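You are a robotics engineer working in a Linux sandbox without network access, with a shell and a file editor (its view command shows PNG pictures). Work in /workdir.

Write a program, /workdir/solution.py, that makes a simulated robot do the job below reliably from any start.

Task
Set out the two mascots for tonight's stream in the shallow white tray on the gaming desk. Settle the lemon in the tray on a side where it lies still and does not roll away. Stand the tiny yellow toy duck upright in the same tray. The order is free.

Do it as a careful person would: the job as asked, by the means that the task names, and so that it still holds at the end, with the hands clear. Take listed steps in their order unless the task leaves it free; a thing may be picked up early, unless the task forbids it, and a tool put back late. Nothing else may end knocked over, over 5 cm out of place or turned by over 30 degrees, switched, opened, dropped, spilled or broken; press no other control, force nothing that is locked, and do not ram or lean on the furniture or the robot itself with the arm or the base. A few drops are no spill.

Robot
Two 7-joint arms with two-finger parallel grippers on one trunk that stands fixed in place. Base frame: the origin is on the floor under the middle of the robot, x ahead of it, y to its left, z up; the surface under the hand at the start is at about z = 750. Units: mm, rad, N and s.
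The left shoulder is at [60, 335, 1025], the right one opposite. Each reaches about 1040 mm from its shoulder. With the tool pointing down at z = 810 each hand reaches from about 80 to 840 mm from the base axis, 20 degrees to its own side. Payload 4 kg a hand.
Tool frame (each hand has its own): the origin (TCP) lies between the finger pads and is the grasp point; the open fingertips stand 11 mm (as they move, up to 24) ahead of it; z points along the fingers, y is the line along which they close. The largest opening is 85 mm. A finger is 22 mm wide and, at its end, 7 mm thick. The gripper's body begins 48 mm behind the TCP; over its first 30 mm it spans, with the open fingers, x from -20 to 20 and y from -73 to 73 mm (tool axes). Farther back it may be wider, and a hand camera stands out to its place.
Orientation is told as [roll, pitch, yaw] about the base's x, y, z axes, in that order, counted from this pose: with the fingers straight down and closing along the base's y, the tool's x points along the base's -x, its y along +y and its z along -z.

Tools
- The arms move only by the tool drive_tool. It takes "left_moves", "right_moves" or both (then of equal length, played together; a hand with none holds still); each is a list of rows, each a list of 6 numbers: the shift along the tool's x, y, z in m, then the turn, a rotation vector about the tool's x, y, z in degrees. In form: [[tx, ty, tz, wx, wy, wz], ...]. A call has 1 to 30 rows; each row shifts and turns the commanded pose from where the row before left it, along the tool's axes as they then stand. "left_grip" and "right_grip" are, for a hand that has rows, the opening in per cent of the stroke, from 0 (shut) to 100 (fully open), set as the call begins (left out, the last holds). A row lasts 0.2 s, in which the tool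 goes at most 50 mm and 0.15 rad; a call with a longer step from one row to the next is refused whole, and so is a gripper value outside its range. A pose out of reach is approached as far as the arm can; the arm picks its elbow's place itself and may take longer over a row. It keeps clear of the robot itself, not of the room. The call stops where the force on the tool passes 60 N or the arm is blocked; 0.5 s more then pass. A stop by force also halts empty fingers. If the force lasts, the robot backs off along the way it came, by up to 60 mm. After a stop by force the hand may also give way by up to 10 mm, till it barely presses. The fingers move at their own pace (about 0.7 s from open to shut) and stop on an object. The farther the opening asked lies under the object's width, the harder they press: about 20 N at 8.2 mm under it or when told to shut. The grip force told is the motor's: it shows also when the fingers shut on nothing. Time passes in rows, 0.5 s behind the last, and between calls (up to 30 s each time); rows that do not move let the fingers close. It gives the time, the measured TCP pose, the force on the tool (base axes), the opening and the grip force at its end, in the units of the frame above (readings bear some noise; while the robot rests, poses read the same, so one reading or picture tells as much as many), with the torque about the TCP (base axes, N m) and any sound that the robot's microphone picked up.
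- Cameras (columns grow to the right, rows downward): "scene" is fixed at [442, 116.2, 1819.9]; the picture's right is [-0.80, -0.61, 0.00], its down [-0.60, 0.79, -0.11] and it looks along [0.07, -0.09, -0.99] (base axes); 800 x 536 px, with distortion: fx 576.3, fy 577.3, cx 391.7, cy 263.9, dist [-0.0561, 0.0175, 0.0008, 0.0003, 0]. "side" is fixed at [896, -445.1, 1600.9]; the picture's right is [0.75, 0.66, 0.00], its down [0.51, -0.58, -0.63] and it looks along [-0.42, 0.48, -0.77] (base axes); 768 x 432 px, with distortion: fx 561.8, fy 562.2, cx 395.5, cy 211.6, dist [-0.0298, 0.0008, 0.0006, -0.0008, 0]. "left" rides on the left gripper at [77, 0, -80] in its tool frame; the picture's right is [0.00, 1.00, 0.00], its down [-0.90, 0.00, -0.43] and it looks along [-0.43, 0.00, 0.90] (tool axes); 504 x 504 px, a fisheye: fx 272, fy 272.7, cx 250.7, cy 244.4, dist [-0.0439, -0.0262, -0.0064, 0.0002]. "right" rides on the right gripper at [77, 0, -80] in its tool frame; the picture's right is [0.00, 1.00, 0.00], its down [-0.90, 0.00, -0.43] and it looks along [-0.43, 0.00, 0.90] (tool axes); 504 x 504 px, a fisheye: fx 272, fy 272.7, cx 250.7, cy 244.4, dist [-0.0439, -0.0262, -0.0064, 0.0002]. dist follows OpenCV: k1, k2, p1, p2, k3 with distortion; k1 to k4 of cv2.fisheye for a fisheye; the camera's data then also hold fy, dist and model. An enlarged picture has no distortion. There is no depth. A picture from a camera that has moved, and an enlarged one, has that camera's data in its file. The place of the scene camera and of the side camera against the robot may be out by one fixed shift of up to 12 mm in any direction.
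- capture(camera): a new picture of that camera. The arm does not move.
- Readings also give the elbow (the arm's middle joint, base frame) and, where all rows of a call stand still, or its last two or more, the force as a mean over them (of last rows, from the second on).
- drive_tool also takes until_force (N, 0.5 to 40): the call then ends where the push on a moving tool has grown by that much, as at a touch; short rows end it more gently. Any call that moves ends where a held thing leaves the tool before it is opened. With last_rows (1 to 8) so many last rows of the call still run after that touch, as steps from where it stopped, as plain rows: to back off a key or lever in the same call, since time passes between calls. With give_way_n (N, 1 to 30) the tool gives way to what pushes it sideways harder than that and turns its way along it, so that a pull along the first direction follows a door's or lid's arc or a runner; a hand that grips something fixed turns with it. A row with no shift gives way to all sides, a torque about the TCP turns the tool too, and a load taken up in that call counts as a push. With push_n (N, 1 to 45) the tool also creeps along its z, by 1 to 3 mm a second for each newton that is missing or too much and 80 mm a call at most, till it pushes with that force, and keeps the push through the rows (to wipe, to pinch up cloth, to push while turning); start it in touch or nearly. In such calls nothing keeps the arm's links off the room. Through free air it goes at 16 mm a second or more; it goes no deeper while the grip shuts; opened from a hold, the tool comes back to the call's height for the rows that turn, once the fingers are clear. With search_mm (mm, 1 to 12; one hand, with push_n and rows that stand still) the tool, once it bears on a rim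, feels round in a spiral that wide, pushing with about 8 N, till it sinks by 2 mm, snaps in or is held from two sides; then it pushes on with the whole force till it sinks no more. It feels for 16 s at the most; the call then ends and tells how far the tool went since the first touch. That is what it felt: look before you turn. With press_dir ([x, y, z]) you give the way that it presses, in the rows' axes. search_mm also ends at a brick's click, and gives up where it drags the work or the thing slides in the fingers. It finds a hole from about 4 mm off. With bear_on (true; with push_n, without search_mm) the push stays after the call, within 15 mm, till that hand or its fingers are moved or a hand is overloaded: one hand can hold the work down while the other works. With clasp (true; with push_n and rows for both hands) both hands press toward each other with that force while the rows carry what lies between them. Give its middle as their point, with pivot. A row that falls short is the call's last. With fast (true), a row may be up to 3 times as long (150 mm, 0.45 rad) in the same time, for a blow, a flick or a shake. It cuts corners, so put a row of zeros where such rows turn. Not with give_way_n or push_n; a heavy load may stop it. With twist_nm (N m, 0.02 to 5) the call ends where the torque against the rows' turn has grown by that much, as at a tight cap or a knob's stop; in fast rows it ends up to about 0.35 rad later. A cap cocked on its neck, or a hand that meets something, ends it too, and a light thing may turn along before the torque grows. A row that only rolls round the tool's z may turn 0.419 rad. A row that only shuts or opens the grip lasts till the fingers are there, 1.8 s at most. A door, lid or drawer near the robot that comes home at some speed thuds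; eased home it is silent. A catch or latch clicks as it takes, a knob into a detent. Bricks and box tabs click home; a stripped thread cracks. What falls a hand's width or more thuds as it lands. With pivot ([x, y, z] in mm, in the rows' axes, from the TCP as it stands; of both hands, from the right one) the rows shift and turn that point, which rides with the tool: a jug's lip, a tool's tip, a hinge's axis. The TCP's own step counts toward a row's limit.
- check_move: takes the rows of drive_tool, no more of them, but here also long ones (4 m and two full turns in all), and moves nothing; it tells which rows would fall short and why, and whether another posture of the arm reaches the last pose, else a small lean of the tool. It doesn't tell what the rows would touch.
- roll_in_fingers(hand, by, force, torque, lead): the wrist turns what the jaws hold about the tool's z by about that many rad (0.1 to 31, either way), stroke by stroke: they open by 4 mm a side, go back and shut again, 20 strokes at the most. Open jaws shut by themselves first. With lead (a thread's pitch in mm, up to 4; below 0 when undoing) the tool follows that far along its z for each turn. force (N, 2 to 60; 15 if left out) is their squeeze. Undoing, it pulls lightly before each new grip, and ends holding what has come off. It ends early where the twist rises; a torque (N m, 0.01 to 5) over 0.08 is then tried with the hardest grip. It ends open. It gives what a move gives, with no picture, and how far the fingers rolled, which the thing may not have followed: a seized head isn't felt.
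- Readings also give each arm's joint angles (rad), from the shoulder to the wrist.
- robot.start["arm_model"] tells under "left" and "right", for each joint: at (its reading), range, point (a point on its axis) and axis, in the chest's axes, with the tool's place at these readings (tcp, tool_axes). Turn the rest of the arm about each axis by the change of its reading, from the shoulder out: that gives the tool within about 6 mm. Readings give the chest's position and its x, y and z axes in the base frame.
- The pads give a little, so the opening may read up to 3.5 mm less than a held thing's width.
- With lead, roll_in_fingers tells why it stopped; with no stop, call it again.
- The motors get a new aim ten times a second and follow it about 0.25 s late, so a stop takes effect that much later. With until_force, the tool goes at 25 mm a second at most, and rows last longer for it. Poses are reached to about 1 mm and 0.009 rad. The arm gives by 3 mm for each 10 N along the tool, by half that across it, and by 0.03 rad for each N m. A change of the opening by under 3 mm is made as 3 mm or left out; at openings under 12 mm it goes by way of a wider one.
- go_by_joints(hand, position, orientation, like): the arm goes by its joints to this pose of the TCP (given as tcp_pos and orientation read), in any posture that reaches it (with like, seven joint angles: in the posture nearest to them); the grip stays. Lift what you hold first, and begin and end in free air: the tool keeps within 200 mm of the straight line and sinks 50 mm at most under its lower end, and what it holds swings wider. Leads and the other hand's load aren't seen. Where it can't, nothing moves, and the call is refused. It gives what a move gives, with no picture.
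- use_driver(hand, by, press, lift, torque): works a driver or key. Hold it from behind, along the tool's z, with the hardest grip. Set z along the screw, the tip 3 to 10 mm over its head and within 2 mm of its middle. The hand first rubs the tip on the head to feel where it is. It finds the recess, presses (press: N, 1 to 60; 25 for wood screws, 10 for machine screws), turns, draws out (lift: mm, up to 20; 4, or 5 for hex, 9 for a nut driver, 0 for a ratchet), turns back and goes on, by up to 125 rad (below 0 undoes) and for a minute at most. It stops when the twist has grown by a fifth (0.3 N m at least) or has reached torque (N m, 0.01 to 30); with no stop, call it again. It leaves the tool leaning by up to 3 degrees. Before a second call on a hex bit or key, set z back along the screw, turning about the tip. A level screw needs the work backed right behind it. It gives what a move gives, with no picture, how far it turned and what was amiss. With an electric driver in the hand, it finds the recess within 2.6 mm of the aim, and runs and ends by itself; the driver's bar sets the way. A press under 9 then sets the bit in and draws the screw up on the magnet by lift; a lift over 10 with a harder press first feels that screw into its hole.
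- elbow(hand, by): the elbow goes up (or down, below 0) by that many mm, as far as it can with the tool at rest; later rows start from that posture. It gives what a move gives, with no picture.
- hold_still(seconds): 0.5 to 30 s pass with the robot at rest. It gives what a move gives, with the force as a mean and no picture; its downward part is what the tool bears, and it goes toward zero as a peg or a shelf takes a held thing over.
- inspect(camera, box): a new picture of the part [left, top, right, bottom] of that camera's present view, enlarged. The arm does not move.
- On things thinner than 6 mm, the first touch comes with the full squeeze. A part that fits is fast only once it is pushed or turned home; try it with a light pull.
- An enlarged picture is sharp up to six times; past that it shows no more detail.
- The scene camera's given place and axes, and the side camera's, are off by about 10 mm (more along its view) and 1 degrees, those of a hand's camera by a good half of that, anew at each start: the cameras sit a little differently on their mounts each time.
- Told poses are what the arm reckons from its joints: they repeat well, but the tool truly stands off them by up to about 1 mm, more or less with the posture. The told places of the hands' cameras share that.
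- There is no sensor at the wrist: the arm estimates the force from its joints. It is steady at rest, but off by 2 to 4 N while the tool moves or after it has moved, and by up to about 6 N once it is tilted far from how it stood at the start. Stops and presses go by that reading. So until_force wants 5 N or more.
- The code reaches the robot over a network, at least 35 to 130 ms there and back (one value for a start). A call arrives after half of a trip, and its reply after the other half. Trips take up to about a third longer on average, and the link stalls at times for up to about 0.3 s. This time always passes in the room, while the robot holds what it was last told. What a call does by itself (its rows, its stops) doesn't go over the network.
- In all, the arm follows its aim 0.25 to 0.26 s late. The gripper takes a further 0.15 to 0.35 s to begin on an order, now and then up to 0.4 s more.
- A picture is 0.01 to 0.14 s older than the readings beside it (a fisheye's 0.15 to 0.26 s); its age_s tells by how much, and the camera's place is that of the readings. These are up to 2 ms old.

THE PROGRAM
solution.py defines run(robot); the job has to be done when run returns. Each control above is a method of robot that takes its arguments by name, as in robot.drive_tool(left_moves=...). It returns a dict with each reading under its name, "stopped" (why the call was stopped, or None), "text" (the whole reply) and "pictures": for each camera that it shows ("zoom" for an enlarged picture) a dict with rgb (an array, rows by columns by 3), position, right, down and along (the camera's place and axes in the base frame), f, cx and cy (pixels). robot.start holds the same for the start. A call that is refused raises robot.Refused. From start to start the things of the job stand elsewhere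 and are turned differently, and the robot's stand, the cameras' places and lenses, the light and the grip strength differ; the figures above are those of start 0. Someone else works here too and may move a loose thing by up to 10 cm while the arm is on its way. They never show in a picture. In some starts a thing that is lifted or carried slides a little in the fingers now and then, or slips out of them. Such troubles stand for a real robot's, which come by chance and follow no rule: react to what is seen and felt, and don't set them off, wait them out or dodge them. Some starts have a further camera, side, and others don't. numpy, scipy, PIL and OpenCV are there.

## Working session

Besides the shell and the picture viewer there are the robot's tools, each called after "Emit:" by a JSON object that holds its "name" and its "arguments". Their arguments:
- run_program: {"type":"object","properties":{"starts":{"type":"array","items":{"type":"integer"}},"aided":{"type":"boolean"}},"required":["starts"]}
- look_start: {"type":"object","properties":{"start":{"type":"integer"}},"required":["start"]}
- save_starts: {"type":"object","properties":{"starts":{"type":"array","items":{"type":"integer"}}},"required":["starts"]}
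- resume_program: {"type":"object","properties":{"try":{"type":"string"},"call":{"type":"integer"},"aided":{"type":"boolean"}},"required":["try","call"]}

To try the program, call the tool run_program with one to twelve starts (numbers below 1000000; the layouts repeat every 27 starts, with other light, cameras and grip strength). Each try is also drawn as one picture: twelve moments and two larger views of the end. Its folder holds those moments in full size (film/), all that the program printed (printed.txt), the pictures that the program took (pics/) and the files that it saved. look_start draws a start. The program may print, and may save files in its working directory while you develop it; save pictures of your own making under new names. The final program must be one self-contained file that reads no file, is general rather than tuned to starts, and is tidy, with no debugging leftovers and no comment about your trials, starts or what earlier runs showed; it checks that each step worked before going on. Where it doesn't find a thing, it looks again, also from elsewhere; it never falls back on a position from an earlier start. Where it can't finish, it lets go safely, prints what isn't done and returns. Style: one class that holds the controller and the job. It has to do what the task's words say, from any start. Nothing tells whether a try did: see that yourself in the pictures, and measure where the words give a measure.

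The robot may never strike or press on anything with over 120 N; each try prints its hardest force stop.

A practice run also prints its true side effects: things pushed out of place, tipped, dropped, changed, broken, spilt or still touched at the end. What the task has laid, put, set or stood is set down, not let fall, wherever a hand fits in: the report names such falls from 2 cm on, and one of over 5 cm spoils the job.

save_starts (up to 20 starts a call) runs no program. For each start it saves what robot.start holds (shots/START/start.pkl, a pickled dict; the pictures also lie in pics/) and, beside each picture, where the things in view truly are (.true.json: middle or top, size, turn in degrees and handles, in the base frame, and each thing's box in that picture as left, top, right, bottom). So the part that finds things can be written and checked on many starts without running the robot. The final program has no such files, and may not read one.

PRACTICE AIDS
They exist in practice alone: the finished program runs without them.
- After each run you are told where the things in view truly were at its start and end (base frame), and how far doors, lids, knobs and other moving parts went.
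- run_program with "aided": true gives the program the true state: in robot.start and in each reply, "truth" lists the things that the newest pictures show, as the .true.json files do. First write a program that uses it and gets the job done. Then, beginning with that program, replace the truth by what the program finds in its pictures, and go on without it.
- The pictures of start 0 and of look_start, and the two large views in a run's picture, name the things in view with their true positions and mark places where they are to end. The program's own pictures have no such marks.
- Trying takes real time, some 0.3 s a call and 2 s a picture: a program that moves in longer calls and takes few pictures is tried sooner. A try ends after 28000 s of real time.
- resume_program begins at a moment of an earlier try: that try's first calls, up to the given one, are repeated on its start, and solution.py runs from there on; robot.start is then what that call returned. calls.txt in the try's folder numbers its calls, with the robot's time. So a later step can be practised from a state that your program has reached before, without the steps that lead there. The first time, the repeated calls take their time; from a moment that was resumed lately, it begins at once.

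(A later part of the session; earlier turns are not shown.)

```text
truly, parts that move: midi keyboard c three key turns from 0 (shut) to 4 (open) degrees: -0 at the start, -0 to -0 on the way, -0 at the end; midi keyboard d three key turns from 0 (shut) to 4 (open) degrees: -0 at the start, -0 to -0 on the way, -0 at the end; midi keyboard c sharp three key turns from 0 (shut) to 4 (open) degrees: -0 at the start, -0 to -0 on the way, -0 at the end; monitor mono key slides from 0 (shut) to 3 (open) mm: -0 at the start, -0 to -0 on the way, -0 at the end; midi keyboard d sharp three key turns from 0 (shut) to 4 (open) degrees: -0 at the start, -0 to -0 on the way, -0 at the end; monitor volume knob turns from 0 (shut) to 270 (open) degrees: 90 at the start, 90 to 90 on the way, 90 at the end; headphone level knob turns from 0 (shut) to 270 (open) degrees: 40 at the start, 40 to 40 on the way, 40 at the end; midi keyboard e three key turns from 0 (shut) to 4 (open) degrees: -0 at the start, -0 to -0 on the way, -0 at the end
The duck stands in the tray.
The lemon lies still in the tray.

start 113: the program ran to its end; ended at 143 s after 111 calls; force stops 0; side effects: none; picture: runs/027_start113/film.png
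truly, at the start (base frame, mm): lemon middle [374.0, -269.0, 778.0], turned 76.0 degrees; badge blanks tray top [340.0, -110.0, 753.0], turned -90.0 degrees; toy duck middle [713.0, 342.0, 862.0], turned -114.0 degrees; headphone level knob middle [594.0, 201.0, 808.0], turned to 40.0 degrees (shut 0.0, open 270.0); monitor mono key middle [535.0, 194.0, 790.0], slid to -0.0 (shut 0.0, open 3.0); monitor volume knob middle [554.0, 262.0, 803.0], turned to 90.0 degrees (shut 0.0, open 270.0); desk microphone middle [428.0, 405.0, 947.0], turned -28.0 degrees; input trim knob middle [576.0, 332.0, 808.0], turned to 130.0 degrees (shut 0.0, open 270.0); monitor mute key middle [517.0, 322.0, 790.0], slid to -0.0 (shut 0.0, open 3.0); interface gain knob middle [680.0, 280.0, 829.0], turned to 0.0 degrees (shut 0.0, open 270.0); monitor controller middle [575.0, 265.0, 781.0], turned -82.0 degrees; stream pad live key middle [404.0, 200.0, 772.0], slid to -0.0 (shut 0.0, open 3.0); stream pad intro key middle [402.0, 174.0, 772.0], slid to -0.0 (shut 0.0, open 3.0); stream pad desk key middle [400.0, 148.0, 772.0], slid to -0.0 (shut 0.0, open 3.0); interface input key middle [681.0, 312.0, 833.0], slid to -0.0 (shut 0.0, open 3.0); stream pad booth key middle [398.0, 121.0, 772.0], slid to -0.0 (shut 0.0, open 3.0)
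truly, at the end (base frame, mm): lemon middle [311.0, -111.0, 781.0], turned 6.0 degrees; badge blanks tray top [340.0, -110.0, 753.0], turned -90.0 degrees; toy duck middle [384.0, -112.0, 766.0], turned -124.0 degrees; midi keyboard d four key middle [507.0, -478.0, 777.0], turned to -0.0 degrees (shut 0.0, open 4.0); midi keyboard c four key middle [512.0, -457.0, 777.0], turned to -0.0 degrees (shut 0.0, open 4.0); midi keyboard b three key middle [512.0, -440.0, 777.0], turned to -0.0 degrees (shut 0.0, open 4.0); midi keyboard a three key middle [507.0, -419.0, 777.0], turned to -0.0 degrees (shut 0.0, open 4.0); midi keyboard c sharp four key middle [533.0, -468.0, 783.0], turned to -0.0 degrees (shut 0.0, open 4.0); midi keyboard a sharp three key middle [533.0, -429.0, 783.0], turned to -0.0 degrees (shut 0.0, open 4.0); midi keyboard g three key middle [507.0, -399.0, 777.0], turned to -0.0 degrees (shut 0.0, open 4.0); midi keyboard e four key middle [512.0, -499.0, 777.0], turned to -0.0 degrees (shut 0.0, open 4.0); midi keyboard d sharp four key middle [533.0, -488.0, 783.0], turned to -0.0 degrees (shut 0.0, open 4.0); midi keyboard g sharp three key middle [533.0, -409.0, 783.0], turned to -0.0 degrees (shut 0.0, open 4.0); stream pad booth key middle [398.0, 121.0, 772.0], slid to -0.0 (shut 0.0, open 3.0); midi keyboard f four key middle [512.0, -516.0, 777.0], turned to -0.0 degrees (shut 0.0, open 4.0); stream pad break key middle [396.0, 95.0, 772.0], slid to -0.0 (shut 0.0, open 3.0)
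truly, parts that move: headphone level knob turns from 0 (shut) to 270 (open) degrees: 40 at the start, 40 to 40 on the way, 40 at the end; monitor mono key slides from 0 (shut) to 3 (open) mm: -0 at the start, -0 to -0 on the way, -0 at the end; monitor volume knob turns from 0 (shut) to 270 (open) degrees: 90 at the start, 90 to 90 on the way, 90 at the end; input trim knob turns from 0 (shut) to 270 (open) degrees: 130 at the start, 130 to 130 on the way, 130 at the end; monitor mute key slides from 0 (shut) to 3 (open) mm: -0 at the start, -0 to -0 on the way, -0 at the end; interface gain knob turns from 0 (shut) to 270 (open) degrees: 0 at the start, 0 to 0 on the way, 0 at the end; stream pad live key slides from 0 (shut) to 3 (open) mm: -0 at the start, -0 to -0 on the way, -0 at the end; stream pad intro key slides from 0 (shut) to 3 (open) mm: -0 at the start, -0 to -0 on the way, -0 at the end
The duck stands in the tray.
The lemon lies still in the tray.

start 114: the program ran to its end; ended at 160 s after 109 calls; force stops 0; side effects: none; picture: runs/027_start114/film.png
truly, at the start (base frame, mm): lemon middle [333.0, -362.0, 778.0], turned 51.0 degrees; badge blanks tray top [340.0, -160.0, 753.0], turned -90.0 degrees; toy duck middle [694.0, 309.0, 862.0], turned -2.0 degrees; headphone level knob middle [594.0, 151.0, 808.0], turned to 40.0 degrees (shut 0.0, open 270.0); monitor mono key middle [535.0, 144.0, 790.0], slid to -0.0 (shut 0.0, open 3.0); monitor volume knob middle [554.0, 212.0, 803.0], turned to 90.0 degrees (shut 0.0, open 270.0); monitor controller middle [575.0, 215.0, 781.0], turned -82.0 degrees; input trim knob middle [576.0, 282.0, 808.0], turned to 130.0 degrees (shut 0.0, open 270.0); interface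 gain knob middle [680.0, 230.0, 829.0], turned to 0.0 degrees (shut 0.0, open 270.0); monitor mute key middle [517.0, 272.0, 790.0], slid to -0.0 (shut 0.0, open 3.0); stream pad live key middle [404.0, 150.0, 772.0], slid to -0.0 (shut 0.0, open 3.0); stream pad intro key middle [402.0, 124.0, 772.0], slid to -0.0 (shut 0.0, open 3.0); desk microphone middle [428.0, 355.0, 947.0], turned -28.0 degrees; interface input key middle [681.0, 262.0, 833.0], slid to -0.0 (shut 0.0, open 3.0); stream pad desk key middle [400.0, 98.0, 772.0], slid to -0.0 (shut 0.0, open 3.0); stream pad booth key middle [398.0, 71.0, 772.0], slid to -0.0 (shut 0.0, open 3.0)
truly, at the end (base frame, mm): lemon middle [310.0, -161.0, 781.0], turned 3.0 degrees; badge blanks tray top [340.0, -160.0, 753.0], turned -90.0 degrees; toy duck middle [382.0, -164.0, 766.0], turned -81.0 degrees; midi keyboard g three key middle [507.0, -449.0, 777.0], turned to -0.0 degrees (shut 0.0, open 4.0); midi keyboard a three key middle [507.0, -469.0, 777.0], turned to -0.0 degrees (shut 0.0, open 4.0); midi keyboard f three key middle [512.0, -428.0, 777.0], turned to -0.0 degrees (shut 0.0, open 4.0); monitor mono key middle [535.0, 144.0, 790.0], slid to -0.0 (shut 0.0, open 3.0); midi keyboard g sharp three key middle [533.0, -459.0, 783.0], turned to -0.0 degrees (shut 0.0, open 4.0); midi keyboard f sharp three key middle [533.0, -440.0, 783.0], turned to -0.0 degrees (shut 0.0, open 4.0); midi keyboard e three key middle [512.0, -411.0, 777.0], turned to -0.0 degrees (shut 0.0, open 4.0); midi keyboard b three key middle [512.0, -490.0, 777.0], turned to -0.0 degrees (shut 0.0, open 4.0); midi keyboard a sharp three key middle [533.0, -479.0, 783.0], turned to -0.0 degrees (shut 0.0, open 4.0); midi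 keyboard d three key middle [507.0, -391.0, 777.0], turned to -0.0 degrees (shut 0.0, open 4.0); midi keyboard c four key middle [512.0, -507.0, 777.0], turned to -0.0 degrees (shut 0.0, open 4.0); midi keyboard d sharp three key middle [533.0, -400.0, 783.0], turned to -0.0 degrees (shut 0.0, open 4.0); stream pad intro key middle [402.0, 124.0, 772.0], slid to -0.0 (shut 0.0, open 3.0)
truly, parts that move: headphone level knob turns from 0 (shut) to 270 (open) degrees: 40 at the start, 40 to 40 on the way, 40 at the end; monitor mono key slides from 0 (shut) to 3 (open) mm: -0 at the start, -0 to -0 on the way, -0 at the end; monitor volume knob turns from 0 (shut) to 270 (open) degrees: 90 at the start, 90 to 90 on the way, 90 at the end; input trim knob turns from 0 (shut) to 270 (open) degrees: 130 at the start, 130 to 130 on the way, 130 at the end; interface gain knob turns from 0 (shut) to 270 (open) degrees: 0 at the start, 0 to 0 on the way, 0 at the end; monitor mute key slides from 0 (shut) to 3 (open) mm: -0 at the start, -0 to -0 on the way, -0 at the end; stream pad live key slides from 0 (shut) to 3 (open) mm: -0 at the start, -0 to -0 on the way, -0 at the end; stream pad intro key slides from 0 (shut) to 3 (open) mm: -0 at the start, -0 to -0 on the way, -0 at the end
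The duck stands in the tray.
The lemon lies still in the tray.

start 115: the program ran to its end; ended at 123 s after 111 calls; force stops 0; side effects: none; picture: runs/027_start115/film.png
truly, at the start (base frame, mm): lemon middle [279.0, -280.0, 778.0], turned 25.0 degrees; badge blanks tray top [340.0, -110.0, 753.0], turned -90.0 degrees; toy duck middle [737.0, 301.0, 862.0], turned -61.0 degrees; headphone level knob middle [594.0, 201.0, 808.0], turned to 40.0 degrees (shut 0.0, open 270.0); monitor mono key middle [535.0, 194.0, 790.0], slid to -0.0 (shut 0.0, open 3.0); monitor volume knob middle [554.0, 262.0, 803.0], turned to 90.0 degrees (shut 0.0, open 270.0); midi keyboard c sharp three key middle [533.0, -331.0, 783.0], turned to -0.0 degrees (shut 0.0, open 4.0); midi keyboard d sharp three key middle [533.0, -350.0, 783.0], turned to -0.0 degrees (shut 0.0, open 4.0); midi keyboard c three key middle [512.0, -319.0, 777.0], turned to -0.0 degrees (shut 0.0, open 4.0); midi keyboard d three key middle [507.0, -340.0, 777.0], turned to -0.0 degrees (shut 0.0, open 4.0); midi keyboard e three key middle [512.0, -361.0, 777.0], turned to -0.0 degrees (shut 0.0, open 4.0); input trim knob middle [576.0, 332.0, 808.0], turned to 130.0 degrees (shut 0.0, open 270.0); monitor controller middle [575.0, 265.0, 781.0], turned -82.0 degrees; midi keyboard tone knob middle [617.0, -332.0, 797.0], turned to 0.0 degrees (shut 0.0, open 270.0); desk microphone middle [428.0, 405.0, 947.0], turned -28.0 degrees; stream pad intro key middle [402.0, 174.0, 772.0], slid to -0.0 (shut 0.0, open 3.0)
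truly, at the end (base frame, mm): lemon middle [316.0, -111.0, 781.0], turned 2.0 degrees; badge blanks tray top [340.0, -110.0, 753.0], turned -90.0 degrees; toy duck middle [384.0, -109.0, 766.0], turned -116.0 degrees; midi keyboard d four key middle [507.0, -478.0, 777.0], turned to -0.0 degrees (shut 0.0, open 4.0); midi keyboard c four key middle [512.0, -457.0, 777.0], turned to -0.0 degrees (shut 0.0, open 4.0); midi keyboard b three key middle [512.0, -440.0, 777.0], turned to -0.0 degrees (shut 0.0, open 4.0); midi keyboard a three key middle [507.0, -419.0, 777.0], turned to -0.0 degrees (shut 0.0, open 4.0); midi keyboard c sharp four key middle [533.0, -468.0, 783.0], turned to -0.0 degrees (shut 0.0, open 4.0); midi keyboard a sharp three key middle [533.0, -429.0, 783.0], turned to -0.0 degrees (shut 0.0, open 4.0); midi keyboard g three key middle [507.0, -399.0, 777.0], turned to -0.0 degrees (shut 0.0, open 4.0); midi keyboard e four key middle [512.0, -499.0, 777.0], turned to -0.0 degrees (shut 0.0, open 4.0); midi keyboard d sharp four key middle [533.0, -487.0, 783.0], turned to -0.0 degrees (shut 0.0, open 4.0); midi keyboard g sharp three key middle [533.0, -409.0, 783.0], turned to -0.0 degrees (shut 0.0, open 4.0); stream pad booth key middle [398.0, 121.0, 772.0], slid to -0.0 (shut 0.0, open 3.0); stream pad break key middle [396.0, 95.0, 772.0], slid to -0.0 (shut 0.0, open 3.0); midi keyboard f four key middle [512.0, -515.0, 777.0], turned to -0.0 degrees (shut 0.0, open 4.0)
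truly, parts that move: headphone level knob turns from 0 (shut) to 270 (open) degrees: 40 at the start, 40 to 40 on the way, 40 at the end; monitor mono key slides from 0 (shut) to 3 (open) mm: -0 at the start, -0 to -0 on the way, -0 at the end; monitor volume knob turns from 0 (shut) to 270 (open) degrees: 90 at the start, 90 to 90 on the way, 90 at the end; midi keyboard c sharp three key turns from 0 (shut) to 4 (open) degrees: -0 at the start, -0 to -0 on the way, -0 at the end; midi keyboard d sharp three key turns from 0 (shut) to 4 (open) degrees: -0 at the start, -0 to -0 on the way, -0 at the end; midi keyboard c three key turns from 0 (shut) to 4 (open) degrees: -0 at the start, -0 to -0 on the way, -0 at the end; midi keyboard d three key turns from 0 (shut) to 4 (open) degrees: -0 at the start, -0 to -0 on the way, -0 at the end; midi keyboard e three key turns from 0 (shut) to 4 (open) degrees: -0 at the start, -0 to -0 on the way, -0 at the end
The duck stands in the tray.
The lemon lies still in the tray.

start 116: the program ran to its end; ended at 138 s after 108 calls; force stops 0; side effects: none; picture: runs/027_start116/film.png
truly, at the start (base frame, mm): lemon middle [285.0, -349.0, 778.0], turned -177.0 degrees; badge blanks tray top [290.0, -160.0, 753.0], turned -90.0 degrees; toy duck middle [681.0, 261.0, 862.0], turned 172.0 degrees; headphone level knob middle [544.0, 151.0, 808.0], turned to 40.0 degrees (shut 0.0, open 270.0); monitor mono key middle [485.0, 144.0, 790.0], slid to -0.0 (shut 0.0, open 3.0); midi keyboard c sharp three key middle [483.0, -381.0, 783.0], turned to -0.0 degrees (shut 0.0, open 4.0); midi keyboard c three key middle [462.0, -370.0, 777.0], turned to -0.0 degrees (shut 0.0, open 4.0); midi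 keyboard d three key middle [457.0, -390.0, 777.0], turned to -0.0 degrees (shut 0.0, open 4.0); midi keyboard d sharp three key middle [483.0, -400.0, 783.0], turned to -0.0 degrees (shut 0.0, open 4.0); monitor volume knob middle [504.0, 212.0, 803.0], turned to 90.0 degrees (shut 0.0, open 270.0); midi keyboard tone knob middle [567.0, -382.0, 797.0], turned to 0.0 degrees (shut 0.0, open 270.0); midi keyboard e three key middle [462.0, -411.0, 777.0], turned to -0.0 degrees (shut 0.0, open 4.0); midi keyboard f three key middle [462.0, -428.0, 777.0], turned to -0.0 degrees (shut 0.0, open 4.0); midi keyboard f sharp three key middle [483.0, -439.0, 783.0], turned to -0.0 degrees (shut 0.0, open 4.0); midi keyboard space knob middle [567.0, -416.0, 797.0], turned to 60.0 degrees (shut 0.0, open 270.0); stream pad desk key middle [350.0, 98.0, 772.0], slid to -0.0 (shut 0.0, open 3.0)
truly, at the end (base frame, mm): lemon middle [264.0, -162.0, 781.0], turned -177.0 degrees; badge blanks tray top [290.0, -160.0, 753.0], turned -90.0 degrees; toy duck middle [335.0, -158.0, 766.0], turned 96.0 degrees; midi keyboard g sharp three key middle [483.0, -459.0, 783.0], turned to -0.0 degrees (shut 0.0, open 4.0); midi keyboard f sharp three key middle [483.0, -439.0, 783.0], turned to -0.0 degrees (shut 0.0, open 4.0); midi keyboard g three key middle [457.0, -449.0, 777.0], turned to -0.0 degrees (shut 0.0, open 4.0); midi keyboard a sharp three key middle [483.0, -479.0, 783.0], turned to -0.0 degrees (shut 0.0, open 4.0); midi keyboard a three key middle [457.0, -469.0, 777.0], turned to -0.0 degrees (shut 0.0, open 4.0); headphone level knob middle [544.0, 151.0, 808.0], turned to 40.0 degrees (shut 0.0, open 270.0); monitor mono key middle [485.0, 144.0, 790.0], slid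 to -0.0 (shut 0.0, open 3.0); midi keyboard f three key middle [462.0, -428.0, 777.0], turned to -0.0 degrees (shut 0.0, open 4.0); midi keyboard b three key middle [462.0, -490.0, 777.0], turned to -0.0 degrees (shut 0.0, open 4.0); midi keyboard e three key middle [462.0, -411.0, 777.0], turned to -0.0 degrees (shut 0.0, open 4.0); midi keyboard d sharp three key middle [483.0, -400.0, 783.0], turned to -0.0 degrees (shut 0.0, open 4.0); midi keyboard c four key middle [462.0, -507.0, 777.0], turned to -0.0 degrees (shut 0.0, open 4.0); midi keyboard d three key middle [457.0, -390.0, 777.0], turned to -0.0 degrees (shut 0.0, open 4.0)
truly, parts that move: headphone level knob turns from 0 (shut) to 270 (open) degrees: 40 at the start, 40 to 40 on the way, 40 at the end; monitor mono key slides from 0 (shut) to 3 (open) mm: -0 at the start, -0 to -0 on the way, -0 at the end; midi keyboard c sharp three key turns from 0 (shut) to 4 (open) degrees: -0 at the start, -0 to -0 on the way, -0 at the end; midi keyboard c three key turns from 0 (shut) to 4 (open) degrees: -0 at the start, -0 to -0 on the way, -0 at the end; midi keyboard d three key turns from 0 (shut) to 4 (open) degrees: -0 at the start, -0 to -0 on the way, -0 at the end; midi keyboard d sharp three key turns from 0 (shut) to 4 (open) degrees: -0 at the start, -0 to -0 on the way, -0 at the end; monitor volume knob turns from 0 (shut) to 270 (open) degrees: 90 at the start, 90 to 90 on the way, 90 at the end; midi keyboard tone knob turns from 0 (shut) to 270 (open) degrees: 0 at the start, 0 to 0 on the way, 0 at the end
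The duck stands in the tray.
The lemon lies still in the tray.

start 117: the program ran to its end; ended at 163 s after 113 calls; force stops 0; side effects: none; picture: runs/027_start117/film.png
truly, at the start (base frame, mm): lemon middle [361.0, -388.0, 778.0], turned 121.0 degrees; badge blanks tray top [340.0, -210.0, 753.0], turned -90.0 degrees; toy duck middle [739.0, 181.0, 862.0], turned 7.0 degrees; midi keyboard a sharp three key middle [533.0, -529.0, 783.0], turned to -0.0 degrees (shut 0.0, open 4.0); midi keyboard g sharp three key middle [533.0, -509.0, 783.0], turned to -0.0 degrees (shut 0.0, open 4.0); midi keyboard drive knob middle [617.0, -500.0, 797.0], turned to 120.0 degrees (shut 0.0, open 270.0); midi keyboard f sharp three key middle [533.0, -490.0, 783.0], turned to -0.0 degrees (shut 0.0, open 4.0); midi keyboard c sharp four key middle [533.0, -568.0, 783.0], turned to -0.0 degrees (shut 0.0, open 4.0); midi keyboard kick pad middle [613.0, -544.0, 792.0], slid to -0.0 (shut 0.0, open 3.0); midi keyboard b three key middle [512.0, -540.0, 777.0], turned to -0.0 degrees (shut 0.0, open 4.0); midi keyboard a three key middle [507.0, -519.0, 777.0], turned to -0.0 degrees (shut 0.0, open 4.0); midi keyboard d sharp four key middle [533.0, -588.0, 783.0], turned to -0.0 degrees (shut 0.0, open 4.0); midi keyboard space knob middle [617.0, -466.0, 797.0], turned to 60.0 degrees (shut 0.0, open 270.0); midi keyboard c four key middle [512.0, -557.0, 777.0], turned to -0.0 degrees (shut 0.0, open 4.0); midi keyboard g three key middle [507.0, -499.0, 777.0], turned to -0.0 degrees (shut 0.0, open 4.0); midi keyboard snare pad middle [613.0, -580.0, 792.0], slid to -0.0 (shut 0.0, open 3.0)
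truly, at the end (base frame, mm): lemon middle [308.0, -214.0, 781.0], turned -174.0 degrees; badge blanks tray top [340.0, -210.0, 753.0], turned -90.0 degrees; toy duck middle [381.0, -213.0, 766.0], turned -79.0 degrees; desk microphone middle [428.0, 305.0, 947.0], turned -28.0 degrees; monitor volume knob middle [554.0, 162.0, 803.0], turned to 90.0 degrees (shut 0.0, open 270.0); midi keyboard d three key middle [507.0, -441.0, 777.0], turned to -0.0 degrees (shut 0.0, open 4.0); monitor mono key middle [535.0, 94.0, 790.0], slid to -0.0 (shut 0.0, open 3.0); midi keyboard e three key middle [512.0, -461.0, 777.0], turned to -0.0 degrees (shut 0.0, open 4.0); midi keyboard f three key middle [512.0, -478.0, 777.0], turned to -0.0 degrees (shut 0.0, open 4.0); midi keyboard c three key middle [512.0, -420.0, 777.0], turned to -0.0 degrees (shut 0.0, open 4.0); midi keyboard d sharp three key middle [533.0, -450.0, 783.0], turned to -0.0 degrees (shut 0.0, open 4.0); midi keyboard c sharp three key middle [533.0, -431.0, 783.0], turned to -0.0 degrees (shut 0.0, open 4.0); midi keyboard g three key middle [507.0, -499.0, 777.0], turned to -0.0 degrees (shut 0.0, open 4.0); midi keyboard f sharp three key middle [533.0, -490.0, 783.0], turned to -0.0 degrees (shut 0.0, open 4.0); smoked glass jar middle [358.0, 180.0, 800.0], turned -90.0 degrees; stream pad live key middle [404.0, 100.0, 772.0], slid to -0.0 (shut 0.0, open 3.0)
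truly, parts that move: midi keyboard a sharp three key turns from 0 (shut) to 4 (open) degrees: -0 at the start, -0 to -0 on the way, -0 at the end; midi keyboard g sharp three key turns from 0 (shut) to 4 (open) degrees: -0 at the start, -0 to -0 on the way, -0 at the end; midi keyboard drive knob turns from 0 (shut) to 270 (open) degrees: 120 at the start, 120 to 120 on the way, 120 at the end; midi keyboard f sharp three key turns from 0 (shut) to 4 (open) degrees: -0 at the start, -0 to -0 on the way, -0 at the end; midi keyboard c sharp four key turns from 0 (shut) to 4 (open) degrees: -0 at the start, -0 to -0 on the way, -0 at the end; midi keyboard kick pad slides from 0 (shut) to 3 (open) mm: -0 at the start, -0 to -0 on the way, -0 at the end; midi keyboard b three key turns from 0 (shut) to 4 (open) degrees: -0 at the start, -0 to -0 on the way, -0 at the end; midi keyboard a three key turns from 0 (shut) to 4 (open) degrees: -0 at the start, -0 to -0 on the way, -0 at the end
The duck stands in the tray.
The lemon lies still in the tray.

start 118: the program ran to its end; ended at 224 s after 181 calls; force stops 0; side effects: none; picture: runs/027_start118/film.png
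truly, at the start (base frame, mm): lemon middle [307.0, -302.0, 778.0], turned 7.0 degrees; badge blanks tray top [340.0, -110.0, 753.0], turned -90.0 degrees; toy duck middle [703.0, 362.0, 862.0], turned -90.0 degrees; monitor volume knob middle [554.0, 262.0, 803.0], turned to 90.0 degrees (shut 0.0, open 270.0); headphone level knob middle [594.0, 201.0, 808.0], turned to 40.0 degrees (shut 0.0, open 270.0); monitor mono key middle [535.0, 194.0, 790.0], slid to -0.0 (shut 0.0, open 3.0); desk microphone middle [428.0, 405.0, 947.0], turned -28.0 degrees; input trim knob middle [576.0, 332.0, 808.0], turned to 130.0 degrees (shut 0.0, open 270.0); monitor mute key middle [517.0, 322.0, 790.0], slid to -0.0 (shut 0.0, open 3.0); monitor controller middle [575.0, 265.0, 781.0], turned -82.0 degrees; stream pad live key middle [404.0, 200.0, 772.0], slid to -0.0 (shut 0.0, open 3.0); stream pad intro key middle [402.0, 174.0, 772.0], slid to -0.0 (shut 0.0, open 3.0); interface gain knob middle [680.0, 280.0, 829.0], turned to 0.0 degrees (shut 0.0, open 270.0); smoked glass jar middle [358.0, 280.0, 800.0], turned -90.0 degrees; stream pad desk key middle [400.0, 148.0, 772.0], slid to -0.0 (shut 0.0, open 3.0); stream pad mute key middle [378.0, 202.0, 772.0], slid to -0.0 (shut 0.0, open 3.0)
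truly, at the end (base frame, mm): lemon middle [313.0, -111.0, 781.0], turned 2.0 degrees; badge blanks tray top [340.0, -110.0, 753.0], turned -90.0 degrees; toy duck middle [383.0, -113.0, 766.0], turned 42.0 degrees; midi keyboard d four key middle [507.0, -478.0, 777.0], turned to -0.0 degrees (shut 0.0, open 4.0); midi keyboard c four key middle [512.0, -457.0, 777.0], turned to -0.0 degrees (shut 0.0, open 4.0); midi keyboard b three key middle [512.0, -440.0, 777.0], turned to -0.0 degrees (shut 0.0, open 4.0); midi keyboard a three key middle [507.0, -419.0, 777.0], turned to -0.0 degrees (shut 0.0, open 4.0); midi keyboard c sharp four key middle [533.0, -468.0, 783.0], turned to -0.0 degrees (shut 0.0, open 4.0); midi keyboard a sharp three key middle [533.0, -429.0, 783.0], turned to -0.0 degrees (shut 0.0, open 4.0); midi keyboard g three key middle [507.0, -399.0, 777.0], turned to -0.0 degrees (shut 0.0, open 4.0); midi keyboard e four key middle [512.0, -499.0, 777.0], turned to -0.0 degrees (shut 0.0, open 4.0); midi keyboard d sharp four key middle [533.0, -488.0, 783.0], turned to -0.0 degrees (shut 0.0, open 4.0); midi keyboard g sharp three key middle [533.0, -409.0, 783.0], turned to -0.0 degrees (shut 0.0, open 4.0); stream pad booth key middle [398.0, 121.0, 772.0], slid to -0.0 (shut 0.0, open 3.0); midi keyboard f four key middle [512.0, -516.0, 777.0], turned to -0.0 degrees (shut 0.0, open 4.0); stream pad break key middle [396.0, 95.0, 772.0], slid to -0.0 (shut 0.0, open 3.0)
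truly, parts that move: monitor volume knob turns from 0 (shut) to 270 (open) degrees: 90 at the start, 90 to 90 on the way, 90 at the end; headphone level knob turns from 0 (shut) to 270 (open) degrees: 40 at the start, 40 to 40 on the way, 40 at the end; monitor mono key slides from 0 (shut) to 3 (open) mm: -0 at the start, -0 to -0 on the way, -0 at the end; input trim knob turns from 0 (shut) to 270 (open) degrees: 130 at the start, 130 to 130 on the way, 130 at the end; monitor mute key slides from 0 (shut) to 3 (open) mm: -0 at the start, -0 to -0 on the way, -0 at the end; stream pad live key slides from 0 (shut) to 3 (open) mm: -0 at the start, -0 to -0 on the way, -0 at the end; stream pad intro key slides from 0 (shut) to 3 (open) mm: -0 at the start, -0 to -0 on the way, -0 at the end; interface gain knob turns from 0 (shut) to 270 (open) degrees: 0 at the start, 0 to 0 on the way, 0 at the end
The duck did not arrive in the fingers; looking for it again.
The duck stands in the tray.
The lemon lies still in the tray.

start 119: the program ran to its end; ended at 127 s after 107 calls; force stops 0; side effects: none; picture: runs/027_start119/film.png
truly, at the start (base frame, mm): lemon middle [330.0, -289.0, 778.0], turned -28.0 degrees; badge blanks tray top [390.0, -110.0, 753.0], turned -90.0 degrees; toy duck middle [778.0, 326.0, 862.0], turned 127.0 degrees; desk microphone middle [478.0, 405.0, 947.0], turned -28.0 degrees; monitor volume knob middle [604.0, 262.0, 803.0], turned to 90.0 degrees (shut 0.0, open 270.0); smoked glass jar middle [408.0, 280.0, 800.0], turned -90.0 degrees; monitor mono key middle [585.0, 194.0, 790.0], slid to -0.0 (shut 0.0, open 3.0); stream pad live key middle [454.0, 200.0, 772.0], slid to -0.0 (shut 0.0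, open 3.0); stream pad intro key middle [452.0, 174.0, 772.0], slid to -0.0 (shut 0.0, open 3.0); stream pad mute key middle [428.0, 202.0, 772.0], slid to -0.0 (shut 0.0, open 3.0); monitor mute key middle [567.0, 322.0, 790.0], slid to -0.0 (shut 0.0, open 3.0); headphone level knob middle [644.0, 201.0, 808.0], turned to 40.0 degrees (shut 0.0, open 270.0); stream pad clip key middle [426.0, 176.0, 772.0], slid to -0.0 (shut 0.0, open 3.0); stream pad desk key middle [450.0, 148.0, 772.0], slid to -0.0 (shut 0.0, open 3.0); stream pad cam one key middle [424.0, 149.0, 772.0], slid to -0.0 (shut 0.0, open 3.0); input trim knob middle [626.0, 332.0, 808.0], turned to 130.0 degrees (shut 0.0, open 270.0)
truly, at the end (base frame, mm): lemon middle [359.0, -111.0, 781.0], turned 1.0 degrees; badge blanks tray top [390.0, -110.0, 753.0], turned -90.0 degrees; toy duck middle [434.0, -110.0, 766.0], turned 89.0 degrees; stream pad booth key middle [448.0, 121.0, 772.0], slid to -0.0 (shut 0.0, open 3.0); stream pad break key middle [446.0, 95.0, 772.0], slid to -0.0 (shut 0.0, open 3.0); stream pad cam two key middle [422.0, 123.0, 772.0], slid to -0.0 (shut 0.0, open 3.0); stream pad chat key middle [420.0, 97.0, 772.0], slid to -0.0 (shut 0.0, open 3.0); stream pad desk key middle [450.0, 148.0, 772.0], slid to -0.0 (shut 0.0, open 3.0); stream pad end key middle [444.0, 68.0, 772.0], slid to -0.0 (shut 0.0, open 3.0); stream pad cam one key middle [424.0, 149.0, 772.0], slid to -0.0 (shut 0.0, open 3.0); wireless mouse middle [427.0, -535.0, 773.0], turned -115.0 degrees; stream pad ads key middle [418.0, 70.0, 772.0], slid to -0.0 (shut 0.0, open 3.0); stream pad intro key middle [452.0, 174.0, 772.0], slid to -0.0 (shut 0.0, open 3.0); stream pad clip key middle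 [426.0, 176.0, 772.0], slid to -0.0 (shut 0.0, open 3.0); stream pad live key middle [454.0, 200.0, 772.0], slid to -0.0 (shut 0.0, open 3.0); stream key pad middle [408.0, 138.0, 758.0], turned -94.0 degrees
truly, parts that move: monitor volume knob turns from 0 (shut) to 270 (open) degrees: 90 at the start, 90 to 90 on the way, 90 at the end; monitor mono key slides from 0 (shut) to 3 (open) mm: -0 at the start, -0 to -0 on the way, -0 at the end; stream pad live key slides from 0 (shut) to 3 (open) mm: -0 at the start, -0 to -0 on the way, -0 at the end; stream pad intro key slides from 0 (shut) to 3 (open) mm: -0 at the start, -0 to -0 on the way, -0 at the end; stream pad mute key slides from 0 (shut) to 3 (open) mm: -0 at the start, -0 to -0 on the way, -0 at the end; monitor mute key slides from 0 (shut) to 3 (open) mm: -0 at the start, -0 to -0 on the way, -0 at the end; headphone level knob turns from 0 (shut) to 270 (open) degrees: 40 at the start, 40 to 40 on the way, 40 at the end; stream pad clip key slides from 0 (shut) to 3 (open) mm: -0 at the start, -0 to -0 on the way, -0 at the end
The duck stands in the tray.
The lemon lies still in the tray.
```

```bash
cd /workdir && cmp solution.py final_v5.py && echo same && ls runs/027_start110 && cat runs/027_start110/printed.txt && ls runs/027_start110/pics | wc -l && sed -n 1,240p runs/027_start110/calls.txt | cut -c1-140 | head -120
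```

```text
same
calls.txt
film
film.png
pics
printed.txt
solution.py
The duck did not arrive in the fingers; looking for it again.
Not done: standing the duck in the tray.
The lemon lies still in the tray.
258
1 2.4 s go_by_joints
2 7.3 s go_by_joints
3 10.2 s go_by_joints
4 12.5 s go_by_joints
5 12.6 s capture
6 14.3 s go_by_joints
7 14.3 s capture
8 16.3 s go_by_joints
9 18.1 s drive_tool
10 19.5 s drive_tool
11 20.6 s hold_still
12 20.6 s capture
13 20.7 s inspect
14 22.0 s drive_tool
15 23.4 s go_by_joints
16 23.5 s capture
17 24.0 s capture
18 24.1 s inspect
19 24.8 s capture
20 24.8 s inspect
21 27.3 s go_by_joints
22 29.2 s go_by_joints
23 29.3 s capture
24 29.3 s inspect
25 29.4 s inspect
26 30.9 s go_by_joints
27 32.1 s drive_tool
28 32.2 s capture
29 32.3 s inspect
30 34.6 s drive_tool
31 34.6 s capture
32 34.7 s inspect
33 36.6 s drive_tool
34 36.6 s capture
35 36.7 s inspect
36 37.5 s drive_tool
37 40.7 s drive_tool
38 41.5 s drive_tool
39 43.0 s drive_tool
40 43.8 s drive_tool
41 44.7 s go_by_joints
42 45.8 s go_by_joints
43 47.1 s go_by_joints
44 49.1 s hold_still
45 50.5 s drive_tool
46 52.5 s go_by_joints
47 54.4 s go_by_joints
48 54.5 s capture
49 55.0 s capture
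50 55.0 s inspect
51 55.7 s inspect
52 56.4 s capture
53 56.5 s inspect
54 59.0 s go_by_joints
55 60.8 s go_by_joints
56 60.9 s capture
57 61.0 s inspect
58 61.6 s inspect
59 63.5 s drive_tool
60 66.0 s go_by_joints
61 66.1 s capture
62 66.2 s inspect
63 66.8 s capture
64 66.9 s inspect
65 68.7 s drive_tool
66 71.2 s go_by_joints
67 71.2 s capture
68 71.3 s inspect
69 71.8 s capture
70 71.9 s inspect
71 74.2 s go_by_joints
72 74.3 s capture
73 74.3 s inspect
74 74.9 s inspect
75 76.9 s drive_tool
76 79.4 s go_by_joints
77 79.5 s capture
78 79.5 s inspect
79 80.1 s capture
80 80.2 s inspect
81 82.1 s drive_tool
82 84.3 s go_by_joints
83 86.4 s go_by_joints
84 86.4 s capture
85 86.5 s inspect
86 87.2 s inspect
87 87.8 s inspect
88 88.3 s capture
89 88.3 s inspect
90 91.1 s go_by_joints
91 93.1 s go_by_joints
92 93.1 s capture
93 93.2 s inspect
94 93.9 s inspect
95 95.8 s drive_tool
96 98.3 s go_by_joints
97 98.4 s capture
98 98.5 s inspect
99 99.0 s capture
100 99.1 s inspect
101 100.9 s drive_tool
102 102.8 s go_by_joints
103 104.8 s go_by_joints
104 104.9 s capture
105 105.0 s inspect
106 107.7 s go_by_joints
107 109.8 s go_by_joints
108 109.9 s capture
109 110.0 s inspect
110 110.6 s inspect
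111 112.4 s drive_tool
112 114.9 s go_by_joints
113 115.0 s capture
114 115.1 s inspect
115 115.1 s capture
116 115.2 s inspect
117 117.2 s drive_tool
118 119.2 s go_by_joints
119 119.3 s capture
120 119.4 s inspect
```

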